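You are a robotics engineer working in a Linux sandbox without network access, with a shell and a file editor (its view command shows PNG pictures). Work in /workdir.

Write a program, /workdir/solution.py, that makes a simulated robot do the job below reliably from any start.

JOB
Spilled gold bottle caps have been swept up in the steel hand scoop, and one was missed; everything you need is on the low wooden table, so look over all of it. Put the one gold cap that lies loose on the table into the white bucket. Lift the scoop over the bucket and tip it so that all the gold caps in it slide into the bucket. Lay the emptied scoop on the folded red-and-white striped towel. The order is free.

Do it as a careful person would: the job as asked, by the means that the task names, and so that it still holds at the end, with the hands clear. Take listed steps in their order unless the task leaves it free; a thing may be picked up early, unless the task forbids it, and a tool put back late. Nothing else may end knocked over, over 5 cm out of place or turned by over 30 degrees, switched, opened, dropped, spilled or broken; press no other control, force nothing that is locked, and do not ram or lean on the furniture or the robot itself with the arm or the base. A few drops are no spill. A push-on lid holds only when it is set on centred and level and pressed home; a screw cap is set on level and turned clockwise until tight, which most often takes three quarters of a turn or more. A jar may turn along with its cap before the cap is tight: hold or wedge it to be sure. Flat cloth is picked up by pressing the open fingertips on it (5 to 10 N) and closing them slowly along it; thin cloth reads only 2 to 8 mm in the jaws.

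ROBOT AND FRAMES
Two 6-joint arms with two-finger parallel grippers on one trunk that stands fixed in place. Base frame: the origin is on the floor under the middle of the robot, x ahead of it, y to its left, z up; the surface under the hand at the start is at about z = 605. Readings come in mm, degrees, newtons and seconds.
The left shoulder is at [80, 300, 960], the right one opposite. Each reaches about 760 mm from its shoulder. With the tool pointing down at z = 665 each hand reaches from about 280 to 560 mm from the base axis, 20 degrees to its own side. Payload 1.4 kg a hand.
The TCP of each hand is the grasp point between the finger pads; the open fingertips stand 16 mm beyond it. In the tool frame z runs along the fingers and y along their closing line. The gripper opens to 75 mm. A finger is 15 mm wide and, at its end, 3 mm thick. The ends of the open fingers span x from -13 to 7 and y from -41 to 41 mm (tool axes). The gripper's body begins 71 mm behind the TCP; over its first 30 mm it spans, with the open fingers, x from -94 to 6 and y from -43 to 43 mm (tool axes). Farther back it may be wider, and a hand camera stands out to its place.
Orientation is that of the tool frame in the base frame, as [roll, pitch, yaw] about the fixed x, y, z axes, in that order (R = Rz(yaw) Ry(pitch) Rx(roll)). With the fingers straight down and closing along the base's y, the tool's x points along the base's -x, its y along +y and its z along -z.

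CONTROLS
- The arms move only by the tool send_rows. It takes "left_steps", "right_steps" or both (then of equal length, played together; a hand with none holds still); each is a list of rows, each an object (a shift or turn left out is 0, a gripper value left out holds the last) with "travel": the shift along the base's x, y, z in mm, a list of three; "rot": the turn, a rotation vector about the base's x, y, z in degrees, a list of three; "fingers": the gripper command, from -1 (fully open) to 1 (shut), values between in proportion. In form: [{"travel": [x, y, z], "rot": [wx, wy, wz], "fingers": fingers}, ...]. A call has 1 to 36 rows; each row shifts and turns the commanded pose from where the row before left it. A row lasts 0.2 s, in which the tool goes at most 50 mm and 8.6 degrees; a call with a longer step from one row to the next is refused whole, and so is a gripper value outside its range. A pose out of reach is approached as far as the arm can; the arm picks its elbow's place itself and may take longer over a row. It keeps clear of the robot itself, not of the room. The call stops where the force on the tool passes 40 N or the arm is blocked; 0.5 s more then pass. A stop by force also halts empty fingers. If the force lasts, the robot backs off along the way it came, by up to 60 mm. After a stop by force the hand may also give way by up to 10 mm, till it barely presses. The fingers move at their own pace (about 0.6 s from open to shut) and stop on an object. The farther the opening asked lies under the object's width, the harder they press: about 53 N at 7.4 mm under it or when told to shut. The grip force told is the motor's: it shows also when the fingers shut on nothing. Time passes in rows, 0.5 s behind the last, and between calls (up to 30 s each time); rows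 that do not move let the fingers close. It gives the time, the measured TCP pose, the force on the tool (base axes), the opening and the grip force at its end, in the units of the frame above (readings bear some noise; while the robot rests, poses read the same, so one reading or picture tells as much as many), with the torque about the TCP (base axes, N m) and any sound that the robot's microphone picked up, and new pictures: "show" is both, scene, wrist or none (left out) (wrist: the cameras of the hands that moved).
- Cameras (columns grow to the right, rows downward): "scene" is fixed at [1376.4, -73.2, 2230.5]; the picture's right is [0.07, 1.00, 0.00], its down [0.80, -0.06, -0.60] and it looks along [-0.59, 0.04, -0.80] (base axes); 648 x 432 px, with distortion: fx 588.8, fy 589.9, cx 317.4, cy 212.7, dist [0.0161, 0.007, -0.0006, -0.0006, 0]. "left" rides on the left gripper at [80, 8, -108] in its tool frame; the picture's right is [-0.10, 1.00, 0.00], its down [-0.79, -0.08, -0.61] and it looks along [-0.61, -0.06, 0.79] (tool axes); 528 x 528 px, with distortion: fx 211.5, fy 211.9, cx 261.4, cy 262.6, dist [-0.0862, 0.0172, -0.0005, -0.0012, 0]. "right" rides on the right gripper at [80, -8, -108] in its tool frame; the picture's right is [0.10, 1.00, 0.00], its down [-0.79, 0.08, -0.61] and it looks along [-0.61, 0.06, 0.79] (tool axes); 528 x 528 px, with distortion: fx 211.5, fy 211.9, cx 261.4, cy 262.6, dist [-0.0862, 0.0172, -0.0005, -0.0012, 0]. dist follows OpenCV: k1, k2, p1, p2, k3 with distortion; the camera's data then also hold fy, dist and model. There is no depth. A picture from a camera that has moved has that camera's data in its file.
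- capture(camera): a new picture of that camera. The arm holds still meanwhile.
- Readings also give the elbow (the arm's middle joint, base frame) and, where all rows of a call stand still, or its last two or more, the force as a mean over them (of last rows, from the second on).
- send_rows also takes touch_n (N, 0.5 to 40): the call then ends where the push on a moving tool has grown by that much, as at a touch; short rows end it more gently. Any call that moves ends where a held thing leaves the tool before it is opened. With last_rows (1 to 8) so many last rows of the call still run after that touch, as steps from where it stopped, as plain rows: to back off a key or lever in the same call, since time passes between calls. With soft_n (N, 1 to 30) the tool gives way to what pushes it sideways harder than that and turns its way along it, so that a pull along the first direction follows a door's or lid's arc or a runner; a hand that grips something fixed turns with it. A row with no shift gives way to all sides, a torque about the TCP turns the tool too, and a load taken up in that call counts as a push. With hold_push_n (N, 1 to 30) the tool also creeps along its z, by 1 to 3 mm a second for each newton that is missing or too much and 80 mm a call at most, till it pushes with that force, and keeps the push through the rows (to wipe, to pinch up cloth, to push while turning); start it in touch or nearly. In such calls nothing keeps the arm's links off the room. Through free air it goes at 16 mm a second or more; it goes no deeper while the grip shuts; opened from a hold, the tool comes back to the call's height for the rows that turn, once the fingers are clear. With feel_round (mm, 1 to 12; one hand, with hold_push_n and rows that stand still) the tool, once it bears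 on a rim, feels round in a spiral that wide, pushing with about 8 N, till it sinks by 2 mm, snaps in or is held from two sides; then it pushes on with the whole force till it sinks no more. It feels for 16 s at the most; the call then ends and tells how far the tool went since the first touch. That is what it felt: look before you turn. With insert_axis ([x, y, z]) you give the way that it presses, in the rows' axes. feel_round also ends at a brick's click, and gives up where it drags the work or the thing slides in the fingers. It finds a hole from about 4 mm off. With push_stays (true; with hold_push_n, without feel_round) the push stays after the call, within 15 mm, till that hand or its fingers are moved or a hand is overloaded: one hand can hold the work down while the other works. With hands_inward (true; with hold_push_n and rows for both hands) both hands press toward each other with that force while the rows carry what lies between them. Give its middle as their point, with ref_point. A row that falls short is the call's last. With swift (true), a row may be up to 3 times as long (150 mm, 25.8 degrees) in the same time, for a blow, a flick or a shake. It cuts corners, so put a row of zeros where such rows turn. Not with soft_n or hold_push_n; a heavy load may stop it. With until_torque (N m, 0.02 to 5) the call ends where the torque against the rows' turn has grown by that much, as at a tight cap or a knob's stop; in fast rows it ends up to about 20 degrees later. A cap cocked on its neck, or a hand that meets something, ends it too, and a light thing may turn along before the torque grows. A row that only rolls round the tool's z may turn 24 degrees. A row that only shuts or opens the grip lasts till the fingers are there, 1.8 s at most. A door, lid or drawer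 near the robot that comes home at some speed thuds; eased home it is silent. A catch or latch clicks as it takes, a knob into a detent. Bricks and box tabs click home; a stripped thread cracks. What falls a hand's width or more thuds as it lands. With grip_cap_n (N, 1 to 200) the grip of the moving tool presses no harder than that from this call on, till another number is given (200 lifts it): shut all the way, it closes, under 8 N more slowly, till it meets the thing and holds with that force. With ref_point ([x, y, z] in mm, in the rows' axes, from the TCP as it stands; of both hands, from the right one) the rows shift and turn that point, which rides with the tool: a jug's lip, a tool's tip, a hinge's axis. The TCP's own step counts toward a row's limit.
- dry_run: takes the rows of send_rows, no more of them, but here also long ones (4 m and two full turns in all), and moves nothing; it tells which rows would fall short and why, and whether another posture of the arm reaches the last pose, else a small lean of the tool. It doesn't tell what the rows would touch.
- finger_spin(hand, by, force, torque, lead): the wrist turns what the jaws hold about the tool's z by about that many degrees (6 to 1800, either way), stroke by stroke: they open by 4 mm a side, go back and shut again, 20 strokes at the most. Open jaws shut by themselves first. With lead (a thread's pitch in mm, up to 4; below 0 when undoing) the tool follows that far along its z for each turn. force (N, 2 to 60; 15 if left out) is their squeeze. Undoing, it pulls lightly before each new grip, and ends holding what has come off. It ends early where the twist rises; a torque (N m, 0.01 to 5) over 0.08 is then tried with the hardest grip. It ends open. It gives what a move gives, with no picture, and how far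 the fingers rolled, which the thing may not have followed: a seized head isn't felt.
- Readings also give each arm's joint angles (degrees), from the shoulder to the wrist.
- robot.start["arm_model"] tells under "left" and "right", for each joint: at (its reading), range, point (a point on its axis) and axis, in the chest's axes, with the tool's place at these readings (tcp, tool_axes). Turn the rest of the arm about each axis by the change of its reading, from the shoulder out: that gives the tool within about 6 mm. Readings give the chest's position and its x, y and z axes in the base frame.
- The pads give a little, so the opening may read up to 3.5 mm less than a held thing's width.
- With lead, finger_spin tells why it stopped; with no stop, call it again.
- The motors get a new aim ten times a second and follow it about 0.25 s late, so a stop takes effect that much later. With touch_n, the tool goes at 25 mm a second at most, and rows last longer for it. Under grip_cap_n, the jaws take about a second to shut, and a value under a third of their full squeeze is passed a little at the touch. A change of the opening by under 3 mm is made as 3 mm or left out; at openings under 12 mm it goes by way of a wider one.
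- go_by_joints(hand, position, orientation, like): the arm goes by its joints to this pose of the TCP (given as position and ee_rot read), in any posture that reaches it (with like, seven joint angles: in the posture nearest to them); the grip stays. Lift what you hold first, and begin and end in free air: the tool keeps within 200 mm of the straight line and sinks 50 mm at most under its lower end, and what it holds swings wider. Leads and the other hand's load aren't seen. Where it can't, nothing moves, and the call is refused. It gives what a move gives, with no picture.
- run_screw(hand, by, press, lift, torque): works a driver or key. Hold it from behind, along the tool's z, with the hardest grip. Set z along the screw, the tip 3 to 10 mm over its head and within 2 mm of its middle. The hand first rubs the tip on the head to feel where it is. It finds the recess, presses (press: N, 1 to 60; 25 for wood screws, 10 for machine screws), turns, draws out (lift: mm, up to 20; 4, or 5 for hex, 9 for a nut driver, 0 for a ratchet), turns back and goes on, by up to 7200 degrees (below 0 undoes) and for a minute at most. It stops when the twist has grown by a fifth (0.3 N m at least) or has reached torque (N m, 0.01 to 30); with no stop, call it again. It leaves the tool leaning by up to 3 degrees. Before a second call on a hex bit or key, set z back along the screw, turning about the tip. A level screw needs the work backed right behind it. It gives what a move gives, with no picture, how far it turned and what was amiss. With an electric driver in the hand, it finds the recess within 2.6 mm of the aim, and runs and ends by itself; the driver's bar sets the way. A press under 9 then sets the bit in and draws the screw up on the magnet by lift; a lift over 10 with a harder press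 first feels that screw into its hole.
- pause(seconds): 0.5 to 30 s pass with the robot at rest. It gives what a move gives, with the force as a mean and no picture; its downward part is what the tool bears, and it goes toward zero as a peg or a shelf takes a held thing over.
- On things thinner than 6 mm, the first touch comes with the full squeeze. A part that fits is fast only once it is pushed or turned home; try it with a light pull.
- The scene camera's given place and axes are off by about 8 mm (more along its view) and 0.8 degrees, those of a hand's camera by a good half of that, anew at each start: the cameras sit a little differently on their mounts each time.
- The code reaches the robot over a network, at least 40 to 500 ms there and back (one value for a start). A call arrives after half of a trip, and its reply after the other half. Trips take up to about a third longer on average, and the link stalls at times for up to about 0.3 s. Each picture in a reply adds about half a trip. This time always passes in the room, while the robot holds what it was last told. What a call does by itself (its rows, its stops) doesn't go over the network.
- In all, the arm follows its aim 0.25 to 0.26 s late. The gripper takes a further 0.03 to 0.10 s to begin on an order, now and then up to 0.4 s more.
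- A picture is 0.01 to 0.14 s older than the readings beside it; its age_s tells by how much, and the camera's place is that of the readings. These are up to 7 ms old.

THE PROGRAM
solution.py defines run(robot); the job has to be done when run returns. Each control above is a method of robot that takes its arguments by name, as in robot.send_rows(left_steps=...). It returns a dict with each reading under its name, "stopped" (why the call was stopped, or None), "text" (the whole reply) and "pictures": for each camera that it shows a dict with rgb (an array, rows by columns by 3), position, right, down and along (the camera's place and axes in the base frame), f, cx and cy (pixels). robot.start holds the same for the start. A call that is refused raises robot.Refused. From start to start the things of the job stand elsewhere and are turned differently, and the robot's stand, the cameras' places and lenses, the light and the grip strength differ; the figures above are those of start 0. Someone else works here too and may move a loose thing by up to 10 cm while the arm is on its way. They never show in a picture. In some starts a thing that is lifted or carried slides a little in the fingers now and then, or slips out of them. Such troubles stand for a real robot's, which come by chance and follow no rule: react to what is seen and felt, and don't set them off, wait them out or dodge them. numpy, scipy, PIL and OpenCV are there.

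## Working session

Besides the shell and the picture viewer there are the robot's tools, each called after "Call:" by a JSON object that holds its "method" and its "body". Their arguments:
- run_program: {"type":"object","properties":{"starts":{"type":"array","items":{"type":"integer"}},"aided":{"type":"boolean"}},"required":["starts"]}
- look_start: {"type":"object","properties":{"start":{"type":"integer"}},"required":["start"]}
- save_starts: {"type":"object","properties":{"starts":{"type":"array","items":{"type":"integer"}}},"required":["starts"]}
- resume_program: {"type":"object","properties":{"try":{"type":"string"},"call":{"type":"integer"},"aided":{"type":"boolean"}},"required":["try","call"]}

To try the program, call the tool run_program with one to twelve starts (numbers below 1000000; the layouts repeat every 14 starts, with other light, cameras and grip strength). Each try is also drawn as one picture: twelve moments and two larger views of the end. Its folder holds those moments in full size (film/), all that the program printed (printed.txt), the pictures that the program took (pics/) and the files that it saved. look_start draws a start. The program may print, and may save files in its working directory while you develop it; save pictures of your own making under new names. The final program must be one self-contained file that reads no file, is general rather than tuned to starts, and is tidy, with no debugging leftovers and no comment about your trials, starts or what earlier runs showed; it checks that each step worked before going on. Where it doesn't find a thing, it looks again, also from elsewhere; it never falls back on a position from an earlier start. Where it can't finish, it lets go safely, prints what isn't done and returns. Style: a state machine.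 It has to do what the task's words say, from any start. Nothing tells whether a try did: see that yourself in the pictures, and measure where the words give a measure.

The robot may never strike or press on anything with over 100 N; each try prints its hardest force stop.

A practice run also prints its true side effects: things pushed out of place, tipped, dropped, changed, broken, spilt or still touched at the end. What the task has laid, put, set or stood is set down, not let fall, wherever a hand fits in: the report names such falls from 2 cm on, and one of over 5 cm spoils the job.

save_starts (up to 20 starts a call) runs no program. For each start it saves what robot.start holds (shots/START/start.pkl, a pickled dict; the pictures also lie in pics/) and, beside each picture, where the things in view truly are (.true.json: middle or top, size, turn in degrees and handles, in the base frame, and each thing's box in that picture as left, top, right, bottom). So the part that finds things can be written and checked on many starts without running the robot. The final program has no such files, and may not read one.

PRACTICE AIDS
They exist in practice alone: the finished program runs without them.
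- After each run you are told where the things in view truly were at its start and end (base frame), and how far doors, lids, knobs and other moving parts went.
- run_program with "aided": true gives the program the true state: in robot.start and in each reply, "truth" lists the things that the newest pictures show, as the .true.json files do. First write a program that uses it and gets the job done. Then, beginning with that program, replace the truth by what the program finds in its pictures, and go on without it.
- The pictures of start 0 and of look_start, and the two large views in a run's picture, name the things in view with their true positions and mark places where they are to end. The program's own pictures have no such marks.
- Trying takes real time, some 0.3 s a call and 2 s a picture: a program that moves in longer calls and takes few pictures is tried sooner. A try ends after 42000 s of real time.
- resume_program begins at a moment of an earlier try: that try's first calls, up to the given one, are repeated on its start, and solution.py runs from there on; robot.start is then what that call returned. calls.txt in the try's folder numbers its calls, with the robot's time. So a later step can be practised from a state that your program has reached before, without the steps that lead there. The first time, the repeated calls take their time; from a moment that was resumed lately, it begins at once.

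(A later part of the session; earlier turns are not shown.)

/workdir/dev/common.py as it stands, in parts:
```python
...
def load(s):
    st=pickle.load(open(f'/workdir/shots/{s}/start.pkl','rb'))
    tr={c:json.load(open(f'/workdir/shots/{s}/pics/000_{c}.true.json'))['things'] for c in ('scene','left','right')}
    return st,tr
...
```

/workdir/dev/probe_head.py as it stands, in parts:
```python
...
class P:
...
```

View /workdir/pics/arm3.png

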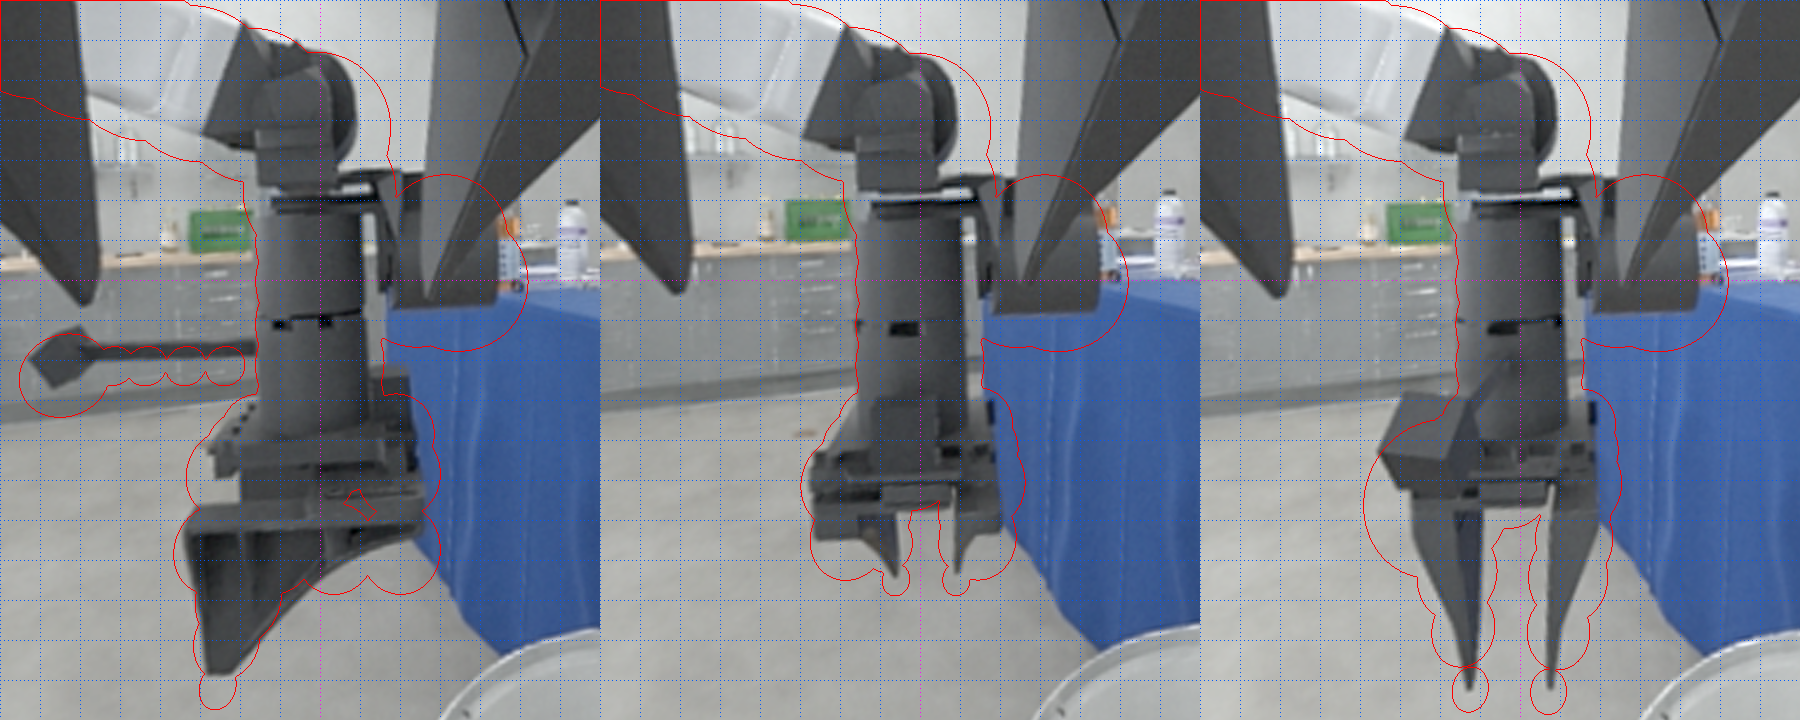

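```bash
mkdir -p /workdir/src && cd /workdir/src; cat > 00_head.py <<'EOF'
"""Put the loose gold cap into the bucket, empty the scoop into it and lay the scoop on the towel.

Lengths are in mm and angles in degrees, in the base frame.  A pose is the vector
[x, y, z, yaw, pitch, bank].  With all three angles at zero the fingers point down and close
along y; pitch swings them away from the hand's camera and bank leans them sideways.
"""
from dataclasses import dataclass, field
from enum import Enum, auto

import cv2
import numpy as np
from scipy import ndimage
from scipy.optimize import differential_evolution, least_squares
from scipy.spatial.transform import Rotation

X, Y, Z, YAW, PITCH, BANK = range(6)
UP = np.array([0.0, 0.0, 1.0])
FINGERS_DOWN = np.diag([-1.0, 1.0, -1.0])

TABLE_Z = 605.0
CAP_RADIUS, CAP_HEIGHT = 16.0, 16.0
RIM_Z, RIM_RADIUS = 868.0, 137.0
FLOOR_Z, FLOOR_RADIUS = 609.0, 100.0
TOWEL_Z, TOWEL_SIDE = 620.0, 160.0
HANDLE_Z = 630.0
TRAVEL_Z = 935.0
FINGERTIP = 16.0
FULL_GAP = 75.0

# The scoop's frame: origin where the handle meets the back plate, x along the handle.
LIP = np.array([-134.0, 0.0, -23.0])
GRIP_AT = 38.0


# ---------------------------------------------------------------- geometry

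def turn(rotvec):
    return Rotation.from_rotvec(rotvec, degrees=True).as_matrix()


def turn_between(first, second):
    return Rotation.from_matrix(second @ np.swapaxes(first, -1, -2)).as_rotvec(degrees=True)


def heading(angle):
    return np.stack([np.cos(np.radians(angle)), np.sin(np.radians(angle))], -1)


def bearing(vector):
    return np.degrees(np.arctan2(vector[1], vector[0]))


def wrap(angle):
    return (angle + 180.0) % 360.0 - 180.0


def apart(first, second):
    """Horizontal distance."""
    return np.linalg.norm(np.asarray(first)[..., :2] - np.asarray(second)[..., :2], axis=-1)


def over(value, limit):
    return np.maximum(value - limit, 0.0)


def raised(pose, height):
    return pose + np.eye(6)[Z] * height


def tool_axes(pose):
    angles = np.stack([pose[..., YAW], pose[..., BANK], -pose[..., PITCH]], -1)
    return Rotation.from_euler("ZXY", angles, degrees=True).as_matrix() @ FINGERS_DOWN


def pose_from(position, axes):
    yaw, bank, pitch = Rotation.from_matrix(axes @ FINGERS_DOWN).as_euler("ZXY", degrees=True)
    return np.array([*position, yaw, -pitch, bank])


EOF
cat > 20_plan.py <<'EOF'
# ---------------------------------------------------------------- planning

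WRIST = np.array([-44.0, 0.0, -166.0])
UPPER_ARM, FOREARM, WRIST_LINK = 264.0, 252.3, 74.0
ELBOW_CRANK = np.radians(13.76)

# Balls (x, y, z, radius) round the wrist's motors (outward, sideways, along) and round the scoop.
WRIST_BALLS = np.array(
    [(88, 24 * np.cos(a), 24 * np.sin(a), 6) for a in np.radians([0, 45, 90, 135, 180])]
    + [(88, 17, -40, 6), (88, -17, -40, 6), (60, 0, 0, 30), (60, 0, -20, 30),
       (0, 10, -74, 33), (0, -10, -74, 33), (0, 0, -45, 38)])
SCOOP_BALLS = np.array(
    [(x, y, z, 5) for x in (-3, -40, -80)
     for y, z in ((-33, 9), (-27, -10), (0, -20), (27, -10), (33, 9))]
    + [(-112, -24, -11, 5), (-112, 24, -11, 5), (-130, 0, -20, 5), (50, 0, 2, 10), (76, 0, 4, 10)],
    float)


def hand_balls(side, gap):
    """Balls round the hand in the tool frame; the first four are the ends of the fingers."""
    half = gap / 2
    pairs = [(-3, half, 9, 7), (-10, half, -12, 14), (0, half + 8, -35, 10), (-25, half + 5, -35, 13)]
    pairs += [(x, half + 14, -58, 12) for x in (-2, -30, -58, -86)]
    pairs += [(x, 32, -80, 14) for x in (-4, -44, -84)]
    balls = [(x, sign * y, z, r) for x, y, z, r in pairs for sign in (-1, 1)]
    balls += [(-82, 0, -85, 16), (-82, 0, -112, 18), (87, 8 * side, -117, 19)]
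    balls += [(-44, 0, z, 31) for z in (-105, -125, -145, -165, -185)]
    balls += [(x, 6 * side, -120, 8) for x in (5, 25, 45, 62)]
    return np.array(balls, float)


def arm_base(side):
    return np.array([60.0, 300.0 * side, 960.0])


def posture(side, poses):
    """How far poses overstrain the joints, and the balls round the wrist and the forearm."""
    def dot(a, b):
        return (a * b).sum(-1)

    def swung(angle):
        return outward * np.sin(angle)[:, None] + UP * np.cos(angle)[:, None]

    axes = tool_axes(poses)
    wrist = poses[:, :3] + axes @ WRIST
    outward = (wrist - arm_base(side)) * [1, 1, 0]
    outward /= np.linalg.norm(outward, axis=1, keepdims=True)
    sideways = np.cross(UP, outward)
    slope = np.arctan2(dot(axes[..., Z], outward), axes[:, Z, Z]) % (2 * np.pi)
    along = swung(slope)
    motor = np.cross(along, sideways)
    hinge = wrist - WRIST_LINK * along
    span = hinge - arm_base(side) - 20 * outward
    reach = np.linalg.norm(span, axis=1)
    bend = np.arccos(np.clip(
        (reach ** 2 - UPPER_ARM ** 2 - FOREARM ** 2) / (2 * UPPER_ARM * FOREARM), -1, 1))
    shoulder = (np.arctan2(dot(span, outward), span[:, Z])
                - np.arctan2(FOREARM * np.sin(bend), UPPER_ARM + FOREARM * np.cos(bend)))
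    forearm = shoulder + bend + ELBOW_CRANK
    joints = np.degrees([shoulder, slope - forearm,
                         np.arcsin(np.clip(dot(axes[..., Z], sideways), -1, 1)),
                         np.arctan2(dot(axes[..., Y], motor), -dot(axes[..., X], motor))]).T
    strain = 2 * over(abs(joints), [112, 82, 76, 112]).sum(1) + over(abs(reach - 350), 154)

    lengths = np.arange(30, 200, 20)
    centres = np.concatenate(
        [wrist[:, None] + WRIST_BALLS[:, :3] @ np.stack([motor, sideways, along], 1),
         hinge[:, None] - lengths[:, None] * swung(forearm)[:, None]], 1)
    return strain, centres, np.r_[WRIST_BALLS[:, 3], np.full(len(lengths), 32)]


def bucket_distance(points, bucket):
    """Distance of points from the bucket's wall, its rim and wherever its bail may hang."""
    radius, z = apart(points, bucket), points[..., Z]
    share = np.clip((z - TABLE_Z) / (RIM_Z - TABLE_Z), 0, 1)
    wall = FLOOR_RADIUS + 2 + share * (RIM_RADIUS - FLOOR_RADIUS - 7)
    return np.minimum.reduce([np.hypot(radius - wall, over(z, RIM_Z)) - 2,
                              np.hypot(radius - RIM_RADIUS + 3, z - RIM_Z + 2) - 5,
                              np.hypot(radius - RIM_RADIUS - 8, z - RIM_Z + 22) - 12])


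def minimise(cost, low, high, rounds=50):
    """The best point of a box, for a cost that takes many points at once."""
    return differential_evolution(
        lambda points: cost(points.T), list(zip(low, high)), maxiter=rounds, popsize=20, tol=0,
        seed=0, recombination=0.9, polish=False, vectorized=True, updating="deferred").x


@dataclass
class Planner:
    """Finds poses that one arm reaches while it and its load keep off the bucket and the table."""
    side: int
    bucket: np.ndarray
    gap: float
    load: np.ndarray = field(default_factory=lambda: np.zeros((0, 4)))

    def judge(self, poses):
        """For each pose: the strain on the joints and the room left round the arm."""
        poses = np.atleast_2d(poses)
        strain, centres, radii = posture(self.side, poses)
        balls = np.vstack([self.load, hand_balls(self.side, self.gap)])
        carried = poses[:, None, :3] + balls[:, :3] @ np.swapaxes(tool_axes(poses), 1, 2)
        centres, radii = np.concatenate([carried, centres], 1), np.r_[balls[:, 3], radii]
        from_table = (centres[..., Z] - radii)[:, len(self.load) + 4:] - TABLE_Z + 10
        from_bucket = bucket_distance(centres, self.bucket) - radii
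        return strain, np.minimum(from_table.min(1), from_bucket.min(1))

    def cost(self, poses, ample=35.0):
        strain, room = self.judge(poses)
        return 5 * strain + over(ample, room) + 2 * over(12.0, room)

    def allows(self, poses, least_room=4.0):
        strain, room = self.judge(np.array(poses))
        return strain.max() < 5 and room.min() > least_room

    def shaft(self, bottom, play):
        """Poses from the bottom one up to the travel height; play limits yaw, pitch and bank."""
        poses = [bottom]
        step = np.array([30, 30, 0, 15, 8, 8])
        play = np.r_[np.full(3, np.inf), play]
        levels = int(np.ceil((TRAVEL_Z - bottom[Z]) / 35))
        for z in np.linspace(bottom[Z], TRAVEL_Z, max(levels, 0) + 1)[1:]:
            below = poses[-1]
            straight = raised(below, z - below[Z])

            def cost(trials):
                change = ((trials - straight) * [1, 1, 0, 2, 4, 4]) ** 2
                return self.cost(trials) + self.cost((trials + below) / 2) + 0.012 * change.sum(1)

            poses.append(minimise(cost, np.maximum(straight - step, bottom - play),
                                  np.minimum(straight + step, bottom + play), rounds=20))
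        return np.array(poses)

    def cap_grasp(self, cap):
        """The pose that has a lying cap between the ends of the fingers."""
        plain = bearing(cap - arm_base(self.side))

        def poses(angles):
            return around_cap(np.c_[np.zeros((len(angles), 3)), angles], cap)

        def cost(angles):
            return (self.cost(poses(angles)) + self.cost(raised(poses(angles), 45))
                    + (abs(angles - [plain, 0, 0]) * [0.05, 0.5, 2.0]).sum(1)
                    + 6 * over(abs(angles[:, 2]), 5))

        return poses(minimise(cost, [plain - 115, -45, -12], [plain + 115, 50, 12])[None])[0]

    def floor_pose(self, z):
        """The roomiest pose with the fingers at that height inside the bucket."""
        plain = bearing(self.bucket - arm_base(self.side)[:2])

        def cost(poses):
            return self.cost(poses) + 0.01 * (poses[:, PITCH] ** 2 + poses[:, BANK] ** 2)

        options = np.array([
            minimise(cost, [*self.bucket - 70, z, plain + roll - 60, -30, -30],
                     [*self.bucket + 70, z, plain + roll + 60, 30, 30], rounds=70)
            for roll in (-65, 65)])
        return options[cost(options).argmin()]

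    def handle_grasp(self, point, yaw):
        """The most upright pose that closes across the scoop's handle at that point."""
        def cost(poses):
            return (self.cost(poses) + self.cost(raised(poses, 55))
                    + 0.5 * abs(poses[:, PITCH]) + 2 * abs(poses[:, BANK]))

        return minimise(cost, [*point, yaw, -25, -20], [*point, yaw, 34, 20], rounds=25)

    def pour(self, level, lip):
        """Poses that tip the held scoop, from nose up to steep, with its lip over the bucket."""
        tips = np.array([-6.0, 10.0, 25.0, 40.0, 55.0])
        share = np.linspace(0, 1, len(tips))[:, None]
        heights = RIM_Z + np.array([55.0, 38.0, 10.0, -20.0, -40.0])

        def lips(trials):
            return trials[:, None, :4] * (1 - share) + trials[:, None, 4:] * share

        def poses(trials):
            x, y, yaw, bank = np.moveaxis(lips(trials), -1, 0)
            chain = np.stack(np.broadcast_arrays(
                x + self.bucket[X], y + self.bucket[Y], heights,
                yaw, level[PITCH] + tips, level[BANK] + bank), -1).reshape(-1, 6)
            chain[:, :3] -= tool_axes(chain) @ lip
            return chain

        def cost(trials):
            off_centre = np.linalg.norm(lips(trials)[..., :2], axis=-1)
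            each = (self.cost(poses(trials), 30).reshape(len(trials), -1)
                    + 0.004 * off_centre ** 2 + 0.03 * lips(trials)[..., 3] ** 2)
            return each.sum(1) + 0.3 * abs(trials[:, 2] - trials[:, 6]) + 0.05 * abs(trials[:, 2] - level[YAW])

        limit = np.tile([75, 75, 150, 20], 2)
        return poses(minimise(cost, -limit, limit, rounds=60)[None])

    def lay(self, level, middle, spot):
        """The pose that holds the scoop level with its middle on the spot."""
        def poses(trials):
            chain = np.c_[np.tile(spot, (len(trials), 1)), trials + [0, level[PITCH], level[BANK]]]
            chain[:, :3] -= tool_axes(chain) @ middle
            return chain

        def cost(trials):
            return (self.cost(poses(trials), 50) + self.cost(raised(poses(trials), 100), 50)
                    + (abs(trials - [level[YAW], 0, 0]) * [0.05, 8, 3]).sum(1))

        return poses(minimise(cost, [-150, -4, -15], [150, 6, 15])[None])[0]


def around_cap(poses, cap):
    """Shifts poses so that the cap's middle lies between the pads, near their ends."""
    poses = np.array(poses, float)
    poses[..., :3] = cap - tool_axes(poses) @ [-3.0, 0.0, 8.0]
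    return poses


EOF
cd ../dev; cat > t_plan.py <<'EOF'
import time,sys
exec(open('../src/00_head.py').read()+open('../src/20_plan.py').read())
from common import load
np.set_printoptions(precision=0,suppress=True,linewidth=200)
def rep(tag,P,ch,t0):
    s,r=P.judge(ch); print('  ',tag,ch[0],'->',ch[-1],'strain',s.max().round(1),'room',r,f'{time.time()-t0:.1f}s')
for s in (1,3,4,7,9,10,12):
    st,tr=load(s); T=tr['scene']; cap=np.array(T[0]['centre']); B=np.array(T[1]['centre'][:2]); S=np.array(T[2]['centre']); W=np.array(T[5]['centre'])
    print(s,cap,B,S)
    t=time.time(); P=Planner(-1,B,60); g=P.cap_grasp(cap); rep('cap',P,P.shaft(g,[90,40,40]),t)
    t=time.time(); P=Planner(-1,B,42); g=P.floor_pose(628); rep('floor',P,P.shaft(g,[90,40,40]),t)
    t=time.time(); P=Planner(1,B,60); O=np.array([S[0]+25,S[1],630]); g=P.handle_grasp(O+[GRIP_AT,0,0],0); rep('handle',P,P.shaft(g,[90,40,40]),t)
    R=tool_axes(g); load_=np.c_[(SCOOP_BALLS[:,:3]+O-g[:3])@R,SCOOP_BALLS[:,3]]; lip=(LIP+O-g[:3])@R
    t=time.time(); P=Planner(1,B,20,load_); ch=P.pour(g,lip); rep('pour',P,ch,t); print('      lip',(ch[:,:3]+tool_axes(ch)@lip)[[0,-1],:2]-B)
    t=time.time(); rep('lift',P,P.shaft(g+[0,0,20,0,-5,0],[60,0,0]),t)
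    t=time.time(); P.gap=50; l=P.lay(g,(O+[-40,0,-25]-g[:3])@R,np.r_[W[:2],620]); rep('lay',P,P.shaft(l,[60,20,20]),t)
EOF
python3 t_plan.py
```

```text
1 [ 444. -321.  613.] [ 500. -100.] [450. 210. 626.]
   cap [ 441. -320.  621.  -17.   -0.    0.] -> [ 434. -343.  935.  -18.   -0.    1.] strain 0.0 room [35. 41. 46. 38. 35. 41. 50. 58. 70. 92.] 0.5s
   floor [ 531. -129.  628.  141.  -21.   -2.] -> [ 538. -132.  935.  140.  -24.   -3.] strain 0.0 room [18. 22. 27. 31. 38. 40. 46. 56. 70. 87.] 0.6s
   handle [513. 210. 630.   0.   0.   0.] -> [499. 214. 935.   1.   5.  -0.] strain 0.0 room [ 57.  91. 124. 109.  99.  97. 106. 114. 125. 141.] 0.4s
   pour [528.  80. 928.  76.  -6. -13.] -> [491.  12. 973.  54.  55. -20.] strain 0.0 room [37. 55. 51. 45. 45.] 0.6s
      lip [[-12.  11.]
 [-14.  17.]]
   lift [513. 210. 650.   0.  -5.   0.] -> [429. 224. 935.  10.  -5.   0.] strain 7.0 room [ 75. 106. 119. 111. 110. 115. 120. 129. 146. 167.] 0.3s
   lay [392. 128. 645.  48.   0.   0.] -> [392. 127. 935.  48.   0.   0.] strain 0.0 room [50. 43. 49. 57. 50. 47. 39. 47. 60. 83.] 0.5s
3 [ 365. -329.  613.] [ 511. -127.] [450. 260. 626.]
   cap [ 362. -328.  621.  -12.   -0.   -0.] -> [ 356. -345.  935.  -17.   -1.    1.] strain 0.0 room [ 38.  36.  38.  42.  35.  41.  53.  70.  84. 104.] 0.5s
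   floor [ 540. -158.  628.  138.  -21.   -2.] -> [ 546. -165.  935.  137.  -24.   -3.] strain 0.0 room [18. 22. 27. 31. 38. 41. 46. 55. 68. 84.] 0.6s
   handle [513. 260. 630.   0.   0.   0.] -> [504. 265. 935.  -1.   5.   0.] strain 0.0 room [ 57.  91. 125. 159. 177. 176. 180. 190. 200. 212.] 0.4s
   pour [541.  50. 928.  76.  -6. -19.] -> [493.  -4. 973.  51.  55. -20.] strain 0.0 room [37. 53. 47. 37. 33.] 0.6s
      lip [[-11.   9.]
 [-28.  28.]]
   lift [513. 260. 650.   0.  -5.   0.] -> [434. 268. 935.   6.  -5.   0.] strain 0.9 room [ 75. 106. 138. 170. 184. 188. 195. 202. 216. 234.] 0.3s
   lay [418. 129. 645.   6.   0.   0.] -> [417. 128. 935.   7.  -0.   0.] strain 0.0 room [ 50.  43.  50.  63.  58.  59.  71.  81.  94. 111.] 0.5s
4 [ 501. -229.  613.] [500. -50.] [450. 260. 626.]
   cap [ 499. -229.  621.  -34.  -10.    5.] -> [ 488. -276.  935.  -36.   -7.   12.] strain 0.0 room [31. 39. 36. 39. 35. 40. 41. 41. 57. 83.] 0.5s
   floor [530. -73. 628. 146. -19.  -1.] -> [538. -79. 935. 146. -24.  -3.] strain 0.0 room [17. 22. 26. 30. 37. 41. 45. 54. 69. 87.] 0.6s
   handle [513. 260. 630.   0.   0.   0.] -> [504. 265. 935.  -1.   5.   0.] strain 0.0 room [ 57.  91. 124. 111. 101.  99. 106. 115. 128. 142.] 0.4s
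   pour [530. 123. 928.  76.  -6.  -9.] -> [498.  55. 976.  56.  55. -16.] strain 0.0 room [36. 55. 57. 51. 52.] 0.6s
      lip [[-13.   5.]
 [-11.  14.]]
   lift [513. 260. 650.   0.  -5.   0.] -> [434. 268. 935.   6.  -5.   0.] strain 0.9 room [ 75. 106. 118. 110. 108. 114. 118. 126. 143. 163.] 0.3s
   lay [396. 174. 645.  44.   0.   0.] -> [396. 172. 935.  43.  -0.   0.] strain 0.0 room [53. 44. 50. 50. 42. 43. 39. 47. 61. 83.] 0.5s
7 [ 395. -201.  613.] [500.   0.] [450. 310. 626.]
   cap [ 393. -198.  621.  -57.   -0.    0.] -> [ 384. -214.  935.  -59.   -1.    1.] strain 0.0 room [43. 38. 38. 35. 35. 41. 48. 56. 68. 91.] 0.5s
   floor [525. -12. 628. 151. -14.  -1.] -> [532. -16. 935. 151. -18.  -5.] strain 0.0 room [15. 20. 24. 28. 35. 37. 42. 51. 70. 95.] 0.6s
   handle [513. 310. 630.   0.  -0.  -0.] -> [502. 312. 935.   0.   4.   0.] strain 0.0 room [ 57.  91. 124. 110.  99.  98. 105. 114. 123. 139.] 0.4s
   pour [538. 168. 928.  74.  -6.  -8.] -> [512.  93. 979.  57.  55. -11.] strain 0.0 room [37. 56. 61. 59. 64.] 0.6s
      lip [[-10.   1.]
 [ -6.   9.]]
   lift [513. 310. 650.   0.  -5.  -0.] -> [435. 308. 935.  -4.  -5.  -0.] strain 1.2 room [ 75. 106. 118. 110. 109. 115. 117. 125. 139. 159.] 0.3s
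   lay [396. 224. 645.  44.  -0.  -0.] -> [398. 223. 935.  44.  -1.  -0.] strain 0.0 room [61. 57. 63. 51. 43. 44. 37. 45. 60. 83.] 0.5s
9 [ 417. -272.  613.] [ 550. -100.] [500. 210. 626.]
   cap [ 416. -269.  621.  -74.   -1.   -0.] -> [ 397. -287.  935.  -69.   -1.    3.] strain 0.0 room [43. 38. 35. 40. 35. 40. 47. 54. 67. 90.] 0.5s
   floor [ 573. -118.  628.  139.  -15.   -2.] -> [ 580. -128.  935.  138.  -20.   -3.] strain 0.0 room [16. 20. 25. 28. 35. 38. 42. 51. 70. 93.] 0.6s
   handle [563. 210. 630.   0.   9.   0.] -> [545. 214. 935.  -1.  15.  -0.] strain 0.0 room [ 60.  93. 124. 110.  99.  97. 105. 115. 127. 142.] 0.4s
   pour [572.  94. 928.  71.   3. -20.] -> [527.  18. 973.  49.  64. -20.] strain 0.0 room [40. 48. 43. 35. 31.] 0.6s
      lip [[-34.  30.]
 [-36.  23.]]
   lift [563. 210. 650.   0.   4.   0.] -> [495. 232. 935.   3.   4.   0.] strain 17.9 room [ 79. 110. 133. 125. 124. 129. 135. 142. 155. 175.] 0.3s
   lay [424. 140. 645.  64.   9.   0.] -> [420. 145. 935.  61.   9.   0.] strain 0.0 room [50. 43. 51. 57. 60. 36. 39. 46. 60. 83.] 0.5s
10 [ 523. -227.  613.] [600. -50.] [550. 260. 626.]
   cap [ 520. -233.  618.   66.   35.    0.] -> [ 506. -263.  935.   66.   38.    0.] strain 0.0 room [40. 36. 35. 36. 38. 45. 63. 64. 66. 78. 98.] 0.5s
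   floor [530. -95. 628.  32.  10.  -0.] -> [530. -93. 935.  32.  19.  -3.] strain 0.0 room [ 0.  0.  0. -7.  2. 27. 36. 44. 54. 70.] 0.6s
   handle [613. 260. 630.   0.  19.  -0.] -> [597. 260. 935.   0.  25.  -0.] strain 0.0 room [ 58.  92. 120. 107.  98.  96. 103. 115. 125. 139.] 0.4s
   pour [ 414. -132.  928. -135.   13.   20.] -> [ 481.  -81.  973. -117.   74.   20.] strain 0.0 room [41. 45. 36. 32. 33.] 0.5s
      lip [[-61.  39.]
 [-36.  17.]]
   lift [613. 260. 650.   0.  14.  -0.] -> [551. 269. 935.  -1.  14.  -0.] strain 17.4 room [ 79. 111. 121. 115. 115. 122. 128. 135. 148. 165.] 0.3s
   lay [458. 196. 645.  76.  19.  -2.] -> [449. 202. 935.  72.  20.  -2.] strain 0.0 room [44. 38. 46. 52. 48. 35. 41. 41. 56. 79.] 0.5s
12 [ 530. -283.  613.] [550. -50.] [500. 260. 626.]
   cap [ 527. -283.  621.    1.    0.   -0.] -> [ 507. -297.  935.   -1.    5.    1.] strain 0.0 room [35. 41. 46. 44. 35. 40. 49. 56. 69. 92.] 0.5s
   floor [567. -58. 628. 144.  -9.  -4.] -> [566. -72. 935. 144. -18.  -6.] strain 0.0 room [12. 17. 22. 27. 35. 39. 43. 49. 66. 88.] 0.6s
   handle [563. 260. 630.   0.   8.   0.] -> [544. 263. 935.  -1.  13.  -1.] strain 0.0 room [ 60.  93. 123. 109.  99.  98. 107. 115. 126. 141.] 0.4s
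   pour [575. 126. 928.  75.   2. -17.] -> [533.  63. 973.  56.  63. -20.] strain 0.0 room [37. 54. 50. 43. 43.] 0.5s
      lip [[-18.   8.]
 [-18.  18.]]
   lift [563. 260. 650.   0.   3.   0.] -> [488. 270. 935.   2.   3.   0.] strain 18.2 room [ 78. 110. 124. 116. 115. 121. 127. 134. 147. 167.] 0.3s
   lay [435. 184. 645.  55.   8.   0.] -> [434. 183. 935.  55.   8.   0.] strain 0.0 room [50. 45. 54. 62. 56. 42. 35. 43. 57. 81.] 0.5s
```

```bash
cd /workdir/dev; cat > t_plan2.py <<'EOF'
import time,sys
exec(open('../src/00_head.py').read()+open('../src/20_plan.py').read())
np.set_printoptions(precision=0,suppress=True,linewidth=200)
for B in ([550,-50.],[550,0],[600,-50.],[600,0.]):
  B=np.array(B); P=Planner(-1,B,42); plain=bearing(B-arm_base(-1)[:2])
  for z in (622,640,655):
    out=[]
    for roll in (0,40,70,100,):
        g=minimise(P.cost,[*B-75,z,plain+roll-20,-50,-40],[*B+75,z,plain+roll+20,50,40],rounds=120); s,r=P.judge(g)
        out.append(f'{g-[*B,0,plain,0,0]} s{s[0]:.0f} r{r[0]:.0f}')
    print(B,*out)
EOF
python3 t_plan2.py
```

```text
[550. -50.] [-72.   2. 622. -10.   7.   8.] s0 r0 [-22. -66. 622.  35.   7.  -8.] s0 r0 [ 17.  -1. 622.  90.  -3. -13.] s0 r8 [ 15.  -5. 622. 116.  -7.  -5.] s0 r10
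[550. -50.] [-73.  10. 640. -18.   7.   7.] s0 r0 [-51. -66. 640.  20.  10.  -5.] s0 r0 [ 22. -11. 640.  90. -10. -14.] s0 r14 [ 24. -11. 640. 117. -13.  -4.] s0 r16
[550. -50.] [ 37.  56. 655.  20.  44.   6.] s0 r11 [  9.  72. 655.  56.  50.  -0.] s0 r14 [ 27. -13. 655.  90. -12. -17.] s0 r16 [ 28. -23. 655. 116. -18.  -1.] s0 r20
[550   0] [-72.  13. 622. -11.   9.  14.] s0 r0 [ -9. -71. 622.  34.   7. -12.] s0 r0 [ 19. -71. 622.  50.   7. -16.] s0 r0 [ 27. -60. 622.  80.   7. -14.] s0 r-0
[550   0] [-58. -36. 640.   2.   7.  -2.] s0 r0 [-29. -65. 640.  28.   7.  -6.] s0 r0 [  2.  56. 640.  56.  39.  -7.] s0 r4 [ 14.   7. 640. 116.  -3. -14.] s0 r10
[550   0] [-74. -43. 655.  -6.  10.  -6.] s0 r0 [ 10.  63. 655.  47.  44.  -2.] s0 r10 [ 68. -49. 655.  80.   7. -23.] s0 r0 [ 23.   0. 655. 116. -10. -12.] s0 r15
[600. -50.] [-66. -36. 622.  20.  12.   1.] s0 r-3 [-66. -36. 622.  20.  12.   1.] s0 r-3 [-54. -30. 622.  56.  16.  -2.] s0 r-3 [-65. -18. 622. 107. -26. -35.] s0 r-5
[600. -50.] [-21. -63. 640.  10.  15. -21.] s0 r-0 [-38. -74. 640.  32.  10.  -6.] s0 r0 [ 10. -69. 640.  50.  10. -19.] s0 r0 [ 14. -63. 640.  80.   8. -17.] s0 r-0
[600. -50.] [-64. -57. 655.  12.  10.  -5.] s0 r0 [-10. -75. 655.  29.   9. -20.] s0 r0 [ 37. -75. 655.  55.   8. -25.] s0 r0 [ 12.   7. 655. 115.  -1. -19.] s0 r8
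[600.   0.] [ 23. -65. 622.   4.  47.  34.] s0 r-7 [-62.  29. 622.  23.  47. -34.] s0 r-7 [-67.   3. 622.  85. -26. -35.] s0 r-5 [-67. -10. 622.  96. -26. -35.] s0 r-5
[600.   0.] [ 13. -70. 640.  -5.  47.  35.] s0 r-7 [-48. -29. 640.  50.  19.  -6.] s0 r-3 [-48. -29. 640.  50.  19.  -6.] s0 r-3 [-69.  -3. 640.  91. -26. -35.] s0 r-5
[600.   0.] [-44.  23. 655. -16.  24.  16.] s0 r-0 [ -3. -52. 655.  34.  18. -19.] s0 r-0 [ -1. -57. 655.  50.  13. -20.] s0 r-0 [-70. -11. 655.  97. -26. -35.] s0 r-5
```

```bash
cd /workdir/dev; python3 - <<'EOF'
p='../src/20_plan.py'; s=open(p).read()
s=s.replace('''    balls += [(-82, 0, -85, 16), (-82, 0, -112, 18), (87, 8 * side, -117, 19)]
''','''    balls += [(-82, 0, -85, 16), (-82, 0, -112, 18)]
    balls += [(87 + x, 8 * side + y, -117 + z, 3)
              for x, z in ((13, 2), (2, -13), (-13, -2), (-2, 13)) for y in (-10, 10)]
''')
a=s.index('def bucket_distance'); b=s.index('def minimise')
s=s[:a]+'''def bucket_distance(points, bucket, inside):
    """Distance of points from the bucket and its bail; below zero on the wrong side of the wall."""
    radius, z = apart(points, bucket), points[..., Z]
    share = np.clip((z - TABLE_Z) / (RIM_Z - TABLE_Z), 0, 1)
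    beyond_wall = radius - (FLOOR_RADIUS + 2 + share * (RIM_RADIUS - FLOOR_RADIUS - 7))
    across = np.where(inside, -beyond_wall, beyond_wall)
    from_wall = np.where(z < RIM_Z, across, np.hypot(across, z - RIM_Z)) - 2
    return np.minimum(from_wall, np.hypot(radius - RIM_RADIUS - 8, z - RIM_Z + 22) - 12)


'''+s[b:]
s=s.replace('''        from_bucket = bucket_distance(centres, self.bucket) - radii
''','''        inside = apart(poses, self.bucket)[:, None] < FLOOR_RADIUS + 10
        from_bucket = bucket_distance(centres, self.bucket, inside) - radii
''')
open(p,'w').write(s)
EOF
cat > t_plan2.py <<'EOF'
import time,sys
for lim,q6 in ((154,112),(160,115),(164,117)):
  exec(open('../src/00_head.py').read()+open('../src/20_plan.py').read().replace('350), 154',f'350), {lim}').replace('76, 112]',f'76, {q6}]'))
  np.set_printoptions(precision=0,suppress=True,linewidth=200)
  print(lim,q6)
  for B in ([550,-50.],[600,-50.]):
   B=np.array(B); P=Planner(-1,B,42); plain=bearing(B-arm_base(-1)[:2])
   for z in (622,632,642,655):
    out=[]
    for roll in (20,60,100,-100):
        g=minimise(P.cost,[*B-85,z,plain+roll-20,-50,-40],[*B+85,z,plain+roll+20,60,40],rounds=120); s,r=P.judge(g)
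        out.append(f'{g-[*B,0,plain,0,0]} s{s[0]:.0f} r{r[0]:.0f}')
    print(B,*out)
EOF
python3 t_plan2.py
```

```text
154 112
[550. -50.] [ 15.  55. 622.  40.  39.   4.] s0 r7 [  0.  58. 622.  57.  40.   1.] s0 r8 [ 15.  -5. 622. 116.  -6.  -5.] s0 r11 [   5.   15.  622. -116.   -7.    5.] s0 r10
[550. -50.] [ 13.  59. 632.  40.  41.   6.] s0 r10 [ 21.  -6. 632.  80.  -5. -17.] s0 r10 [ 20.  -9. 632. 116. -10.  -5.] s0 r14 [   4.   21.  632. -117.  -10.    4.] s0 r14
[550. -50.] [ 12.  62. 642.  40.  44.   7.] s0 r12 [ -7.  68. 642.  62.  48.   4.] s0 r14 [ 26. -12. 642. 117. -13.  -5.] s0 r18 [   3.   27.  642. -117.  -14.    2.] s0 r17
[550. -50.] [ 15.  65. 655.  40.  46.   6.] s0 r15 [ -2.  70. 655.  64.  50.   0.] s0 r16 [ 29. -22. 655. 116. -18.  -2.] s0 r21 [  -3.   36.  655. -116.  -18.    1.] s0 r20
[600. -50.] [-24.  46. 622.  40.  29.  -8.] s0 r-18 [-21.  16. 622.  80.  20. -15.] s0 r-11 [-14. -10. 622. 110.   7. -15.] s0 r-10 [ -12.   -6.  622. -113.    6.   15.] s0 r-10
[600. -50.] [-13.  46. 632.  40.  31.  -8.] s0 r-11 [ -9.  21. 632.  80.  20. -18.] s0 r-6 [ -4.  -6. 632. 113.   4. -16.] s0 r-3 [  -2.   -3.  632. -114.    4.   17.] s0 r-4
[600. -50.] [ -2.  46. 642.  40.  34.  -9.] s0 r-5 [  4.  26. 642.  80.  20. -21.] s0 r-1 [  4.   2. 642. 114.   2. -18.] s0 r2 [   9.   -3.  642. -115.    3.   19.] s0 r1
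[600. -50.] [  7.  49. 655.  40.  37.  -8.] s0 r2 [  2.  46. 655.  65.  36. -15.] s0 r4 [ 12.   6. 655. 115.  -1. -19.] s0 r8 [  16.    3.  655. -116.   -1.   20.] s0 r7
160 115
[550. -50.] [ 15.  55. 622.  40.  39.   4.] s0 r7 [  1.  58. 622.  57.  40.   1.] s0 r8 [ 15.  -5. 622. 119.  -7.  -4.] s0 r11 [   3.   15.  622. -119.   -7.    2.] s0 r11
[550. -50.] [ 13.  59. 632.  40.  41.   6.] s0 r10 [ 19.  -8. 632.  80.  -6. -15.] s0 r11 [ 20.  -8. 632. 119. -10.  -4.] s0 r14 [   2.   21.  632. -120.  -10.    1.] s0 r14
[550. -50.] [ 12.  62. 642.  40.  44.   7.] s0 r12 [ 25. -10. 642.  80.  -8. -19.] s0 r13 [ 26. -12. 642. 119. -14.  -4.] s0 r18 [   2.   27.  642. -120.  -14.    1.] s0 r17
[550. -50.] [ 15.  65. 655.  40.  46.   6.] s0 r15 [ 28. -11. 655.  80.  -9. -22.] s0 r14 [ 29. -23. 655. 117. -18.  -2.] s0 r21 [  -2.   37.  655. -119.  -18.   -0.] s0 r21
[600. -50.] [-16.  40. 622.  40.  30.  -6.] s0 r-16 [-21.  17. 622.  80.  20. -13.] s0 r-10 [-14.  -9. 622. 111.   7. -14.] s0 r-8 [ -12.   -6.  622. -116.    6.   14.] s0 r-9
[600. -50.] [-12.  46. 632.  40.  31.  -7.] s0 r-10 [ -9.  23. 632.  80.  20. -16.] s0 r-4 [ -4.  -5. 632. 116.   4. -15.] s0 r-2 [  -2.   -4.  632. -117.    4.   16.] s0 r-3
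[600. -50.] [ -1.  45. 642.  40.  33.  -8.] s0 r-3 [  4.  28. 642.  80.  20. -20.] s0 r0 [  4.   0. 642. 117.   1. -16.] s0 r4 [   7.   -0.  642. -118.    1.   16.] s0 r2
[600. -50.] [ 12.  46. 655.  40.  36.  -8.] s0 r4 [  4.  47. 655.  63.  36. -13.] s0 r5 [ 14.   7. 655. 118.  -2. -17.] s0 r10 [  18.    4.  655. -119.   -3.   18.] s0 r9
164 117
[550. -50.] [ 15.  55. 622.  40.  39.   4.] s0 r7 [ 18.  -1. 622.  80.  -2. -14.] s0 r8 [ 15.  -5. 622. 120.  -7.  -4.] s0 r11 [   3.   15.  622. -120.   -7.    2.] s0 r11
[550. -50.] [ 13.  59. 632.  40.  41.   6.] s0 r10 [ 19.  -8. 632.  80.  -6. -15.] s0 r11 [ 20.  -8. 632. 120. -10.  -4.] s0 r14 [   2.   21.  632. -120.  -10.    1.] s0 r14
[550. -50.] [ 12.  62. 642.  40.  44.   7.] s0 r12 [ 25. -10. 642.  80.  -8. -19.] s0 r13 [ 26. -12. 642. 120. -14.  -3.] s0 r18 [   2.   28.  642. -120.  -14.    1.] s0 r17
[550. -50.] [ 15.  65. 655.  40.  46.   6.] s0 r15 [ 28. -11. 655.  80.  -9. -22.] s0 r14 [ 29. -23. 655. 117. -18.  -2.] s0 r21 [  -2.   37.  655. -120.  -18.   -1.] s0 r21
[600. -50.] [-12.  38. 622.  40.  30.  -5.] s0 r-15 [-22.  18. 622.  80.  21. -12.] s0 r-9 [-14.  -9. 622. 111.   8. -13.] s0 r-8 [ -12.   -6.  622. -118.    6.   13.] s0 r-9
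[600. -50.] [-12.  45. 632.  40.  30.  -6.] s0 r-9 [-10.  23. 632.  80.  21. -15.] s0 r-4 [ -4.  -5. 632. 118.   4. -14.] s0 r-2 [  -2.   -4.  632. -119.    4.   15.] s0 r-3
[600. -50.] [ -1.  44. 642.  40.  32.  -7.] s0 r-3 [  3.  28. 642.  80.  21. -18.] s0 r0 [  4.   1. 642. 119.   2. -15.] s0 r4 [   7.   -1.  642. -120.    1.   16.] s0 r3
[600. -50.] [ 13.  45. 655.  40.  35.  -8.] s0 r4 [  4.  47. 655.  63.  36. -12.] s0 r5 [ 14.   4. 655. 120.  -3. -15.] s0 r11 [  16.    5.  655. -120.   -3.   16.] s0 r9
```

```bash
cd /workdir/src; python3 - <<'EOF'
p='20_plan.py'; s=open(p).read()
s=s.replace("[112, 82, 76, 112]).sum(1) + over(abs(reach - 350), 154)","[112, 83, 78, 113]).sum(1) + over(abs(reach - 350), 158)")
s=s.replace("np.full(len(lengths), 32)","np.full(len(lengths), 30)")
s=s.replace("""        limit = np.tile([75, 75, 150, 20], 2)
        return poses(minimise(cost, -limit, limit, rounds=60)[None])""","""        middle, play = np.tile([0, 0, 45 * self.side, 0], 2), np.tile([75, 75, 90, 20], 2)
        return poses(minimise(cost, middle - play, middle + play, rounds=60)[None])""")
open(p,'w').write(s)
EOF
cat > 30_arm.py <<'EOF'
# ---------------------------------------------------------------- the arms

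class Blocked(Exception):
    """A move through what should be free air was stopped."""


def blend(first, second, shares):
    """Poses on the way from one to the other, along which the wrist goes straight."""
    ends = np.array([first, second], float)
    ends[:, :3] += tool_axes(ends) @ WRIST
    poses = ends[0] + np.outer(shares, ends[1] - ends[0])
    poses[:, :3] -= tool_axes(poses) @ WRIST
    return poses


def trace(waypoints, parts=30):
    shares = np.linspace(0, 1, parts + 1)[1:]
    return np.vstack([waypoints[0]] + [blend(a, b, shares) for a, b in zip(waypoints, waypoints[1:])])


class Arm:
    """One arm: its last readings, the pose it was last told, and smooth moves from there."""

    def __init__(self, robot, name):
        self.robot, self.name = robot, name
        self.side = 1 if name == "left" else -1
        self._read(robot.start)
        self.aim = self.pose.copy()

    def _read(self, reply):
        axes = Rotation.from_euler("xyz", reply[self.name + "_ee_rot"], degrees=True).as_matrix()
        self.pose = pose_from(reply[self.name + "_position"], axes)
        self.gap = reply[self.name + "_finger_gap"]

    def _send(self, rows, **options):
        reply = self.robot.send_rows(**{self.name + "_steps": rows}, **options)
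        self._read(reply)
        return reply

    def _play(self, poses, **options):
        """Sends poses as rows; tells whether all of them ran."""
        for first in range(0, len(poses), 36):
            part = np.vstack([self.aim, poses[first:first + 36]])
            axes = tool_axes(part)
            rows = [{"travel": shift.tolist(), "rot": rot.tolist()} for shift, rot
                    in zip(np.diff(part[:, :3], axis=0), turn_between(axes[:-1], axes[1:]))]
            reply = self._send(rows, **options)
            fell_short = reply["stopped"] or "out of reach" in reply["text"]
            self.aim = self.pose.copy() if fell_short else part[-1]
            if reply["stopped"]:
                return False
        return True

    def move(self, *waypoints, speed=160.0):
        """Goes through the waypoints, starting and ending gently."""
        path = trace([self.aim, *waypoints])
        axes = tool_axes(path)
        effort = np.maximum(np.linalg.norm(np.diff(path[:, :3], axis=0), axis=1) / (0.2 * speed),
                            np.linalg.norm(turn_between(axes[:-1], axes[1:]), axis=1) / (0.045 * speed))
        progress = np.r_[0, np.cumsum(effort + 1e-9)]
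        count = int(np.ceil(progress[-1])) + 2
        pace = np.minimum(3, np.minimum(np.arange(count) + 1, count - np.arange(count)))
        marks = np.cumsum(pace) / pace.sum() * progress[-1]
        if not self._play(np.stack([np.interp(marks, progress, column) for column in path.T], 1)):
            raise Blocked(f"the {self.name} arm met something")

    def settle(self, target, tolerance=2.0):
        """Leads the command until the soft arm really stands at the target."""
        for _ in range(3):
            error = np.r_[(target - self.pose)[:3], 0, 0, 0]
            if np.linalg.norm(error) < tolerance or np.linalg.norm((self.aim + error - target)[:3]) > 20:
                return
            self._play(blend(self.aim, self.aim + error, [0.5, 1.0]))

    def feel_down(self, highest, lowest):
        """Sinks until something is touched between those heights; tells whether it was."""
        for _ in range(4):
            depth = self.pose[Z] - lowest
            if depth < 1:
                break
            before = self.aim.copy()
            shares = np.linspace(0, 1, int(np.ceil(depth / 2.5)) + 1)[1:]
            if self._play(blend(before, raised(before, -depth), shares), touch_n=5):
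                break
            self.aim = raised(before, self.pose[Z] - before[Z])
            if self.pose[Z] < highest:
                return True
        return False

    def open(self, gap):
        self._send([{"fingers": 1 - 2 * gap / FULL_GAP}] * 2)

    def grip(self, force):
        self._send([{"fingers": 1.0}] * 3, grip_cap_n=force)

    def look(self):
        return View(self.robot.capture(camera=self.name)["pictures"][self.name], self)


EOF
cat > ../dev/logger.py <<'EOF'


import pickle as _pickle
np.set_printoptions(precision=1, suppress=True, linewidth=220)
class _Log:
    def __init__(s, robot):
        s.r = robot; s.start = robot.start; s.Refused = robot.Refused; s.items = []; s.last = robot.start; s.n = 0
        s.keep('start', robot.start)
    def keep(s, kind, o):
        import inspect
        names = [f.function for f in inspect.stack(0)[2:8] if not f.function.startswith(('_', '<')) and f.function != 'run']
        e = {k: v for k, v in s.last.items() if k not in ('pictures', 'text')}
        e['truth'] = o.get('truth'); e['tag'] = '<'.join(names[:4]); e['n'] = s.n
        e['pictures'] = {c: {**p, 'rgb': cv2.imencode('.png', np.array(p['rgb']))[1]} for c, p in o.get('pictures', {}).items()}
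        s.items.append(e); return e['tag']
    def send_rows(s, **k):
        o = s.r.send_rows(**k); s.last = o; s.n += 1; tag = s.keep('rows', o)
        h = 'left' if 'left_steps' in k else 'right'
        p = pose_from(o[h + '_position'], Rotation.from_euler('xyz', o[h + '_ee_rot'], degrees=True).as_matrix())
        print(f"  #{s.n} t{o['time']} {h[0]} {tag} n{len(k[h+'_steps'])} {p} F{o[h+'_contact_force']} g{o[h+'_finger_gap']}/{o[h+'_grasp_force']}",
              ('STOP ' + o['stopped'][8:75]) if o['stopped'] else '', [l for l in o['text'].split('\n') if 'reach' in l or 'sound' in l or 'heard' in l or 'microphone' in l] or '')
        return o
    def capture(s, **k):
        o = s.r.capture(**k); s.n += 1; tag = s.keep('cap', o); print(f"  #{s.n} capture {k['camera']} {tag}"); return o
    def __getattr__(s, name):
        def call(**k):
            s.n += 1; o = getattr(s.r, name)(**k); print(f'  #{s.n} {name}'); return o
        return call
_run = run
def run(robot):
    log = _Log(robot)
    try: _run(log)
    finally:
        _pickle.dump(log.items, open('log.pkl', 'wb'))
        print(' ' * 2100)
EOF
cat > ../dev/aided_job.py <<'EOF'
class View:
    def __init__(s,*a): pass
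def run(robot):
    L,R=Arm(robot,'left'),Arm(robot,'right')
    T={}
    def see(name):
        tr=robot.capture(camera=name)['truth'] if name else robot.start['truth']
        for t in tr: T[t['name']]=t
        T['caps']=[np.array(t['centre']) for t in tr if t['name']=='spare screw cap']
        print('   truth',T['caps'],T['bucket']['centre'],T['flour scoop']['centre'],T['flour scoop']['yaw'],T['flour scoop']['tilt'],T['folded tea towel']['centre'])
    see(None)
    bucket=lambda:np.array(T['bucket']['centre'][:2])
    cap=min(T['caps'],key=lambda c:c[2])
    def overlook(arm):
        B=bucket(); d=B-arm_base(arm.side)[:2]; y=bearing(d)
        r=min(np.linalg.norm(d)-45,505)
        return np.r_[arm_base(arm.side)[:2]+r*heading(y),950,y,14 if r<470 else 19,0]
    R.move(raised(R.aim,60),overlook(R)); see('right')
    for k in range(3):
        P=Planner(-1,bucket(),60); sh=P.shaft(P.cap_grasp(cap),[90,40,40])
        R.open(60); R.move(*sh[:3:-1]); see('right')
        R.move(*sh[3:0:-1]); see('right')
        new=min(T['caps'],key=lambda c:apart(c,cap))
        if apart(new,cap)<5: break
        print('MOVED',cap,new); cap=new; R.move(*sh[2:])
    R.move(raised(sh[0],22)); R.settle(raised(sh[0],22)); see('right')
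    R.feel_down(sh[0][Z]+12,sh[0][Z]-14); R.settle(raised(R.pose,3),1.5); see('right')
    R.grip(20); see('right')
    R.move(*sh[1:3]); see('right')
    P=Planner(-1,bucket(),42)
    for z in (626,634,642,650,660):
        fl=P.floor_pose(z)
        if P.allows([fl],8): break
    dn=P.shaft(fl,[90,40,40]); print(fl,P.judge(dn))
    R.move(*sh[3:],overlook(R)); see('right')
    R.move(dn[-1]); see('right')
    R.move(*dn[-2:-4:-1]); R.settle(dn[-3]); see('right')
    R.move(*dn[-4:3:-1]); see('right')
    R.move(*dn[3:0:-1],speed=80); R.settle(dn[1]); see('right'); see('scene')
    R.move(blend(dn[0],dn[1],[0.4])[0],speed=50)
    R.feel_down(640,fl[Z]-(10 if z<630 else 0)); see('right')
    R.open(42); see('right')
    R.move(*dn[1:3],speed=80); see('right')
    R.move(*dn[3:]); see('right')
    R.move(np.array([330,-330,960,0,5,0.])); see('right')
    L.move(raised(L.aim,60),overlook(L)); see('left')
    def scoop():
        t=T['flour scoop']; return np.r_[np.array(t['centre'][:2])+25*heading(t['yaw']),630],t['yaw']
    for k in range(3):
        O,yaw=scoop()
        P=Planner(1,bucket(),60); sh=P.shaft(P.handle_grasp(O+np.r_[GRIP_AT*heading(yaw),0],yaw),[90,40,40])
        L.open(60); L.move(*sh[:3:-1]); see('left')
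        L.move(sh[2]+np.r_[-50*heading(yaw),0,0,0,0]); see('left')
        L.move(sh[1]); L.settle(sh[1]); see('left')
        if apart(scoop()[0],O)<5: break
        print('MOVED scoop'); L.move(*sh[2:])
    L.move(raised(sh[0],10),speed=60); L.feel_down(635,608); L.settle(raised(L.pose,7),1.5); see('left')
    L.grip(200); see('left')
    g=L.pose.copy(); A=tool_axes(g); S=turn([0,0,yaw]); O=g[:3]-S@[GRIP_AT,0,-2]
    held=lambda p:(p@S.T+O-g[:3])@A
    P=Planner(1,bucket(),20,np.c_[held(SCOOP_BALLS[:,:3]),SCOOP_BALLS[:,3]])
    up=P.shaft(g+[0,0,20,0,-5,0],[80,0,0]); po=P.pour(g,held(LIP)); print(P.judge(up),P.judge(po))
    up=up[P.judge(up)[0]<3]
    L.move(*up[:2],speed=60); see('left')
    top=raised(po[0],0)
    mid=blend(up[-1],po[0],[0.4])[0]; mid[Z]=po[0][Z]
    print(P.judge(trace([up[-1],mid,po[0]],5)))
    L.move(*up[2:],mid,po[0],speed=120); see('left'); see('right')
    for p in po[1:]:
        L.move(p,speed=80); see('left')
    see('right'); see('scene')
    L.move(*po[-2::-1]); see('left')
    W=np.array(T['folded tea towel']['centre']); P.gap=50
    dn=P.shaft(P.lay(g,held(np.array([-40.,0,-25])),np.r_[W[:2],O[Z]-25+16]),[60,20,20])
    L.move(dn[-1]); see('left')
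    L.move(*dn[-2:2:-1]); see('left')
    L.move(dn[2],dn[1],raised(dn[0],14),speed=80); L.settle(raised(dn[0],14))
    L.feel_down(dn[0][Z]+10,dn[0][Z]-8); see('left')
    L.open(50); L.move(*dn[1:5]); see('left')
    L.move(*dn[5:],np.array([330,330,960,0,5,0.])); see('left'); see('scene')
EOF
cd /workdir; cat src/00_head.py src/20_plan.py src/30_arm.py dev/aided_job.py dev/logger.py > solution.py
```

```text
(no output)
```

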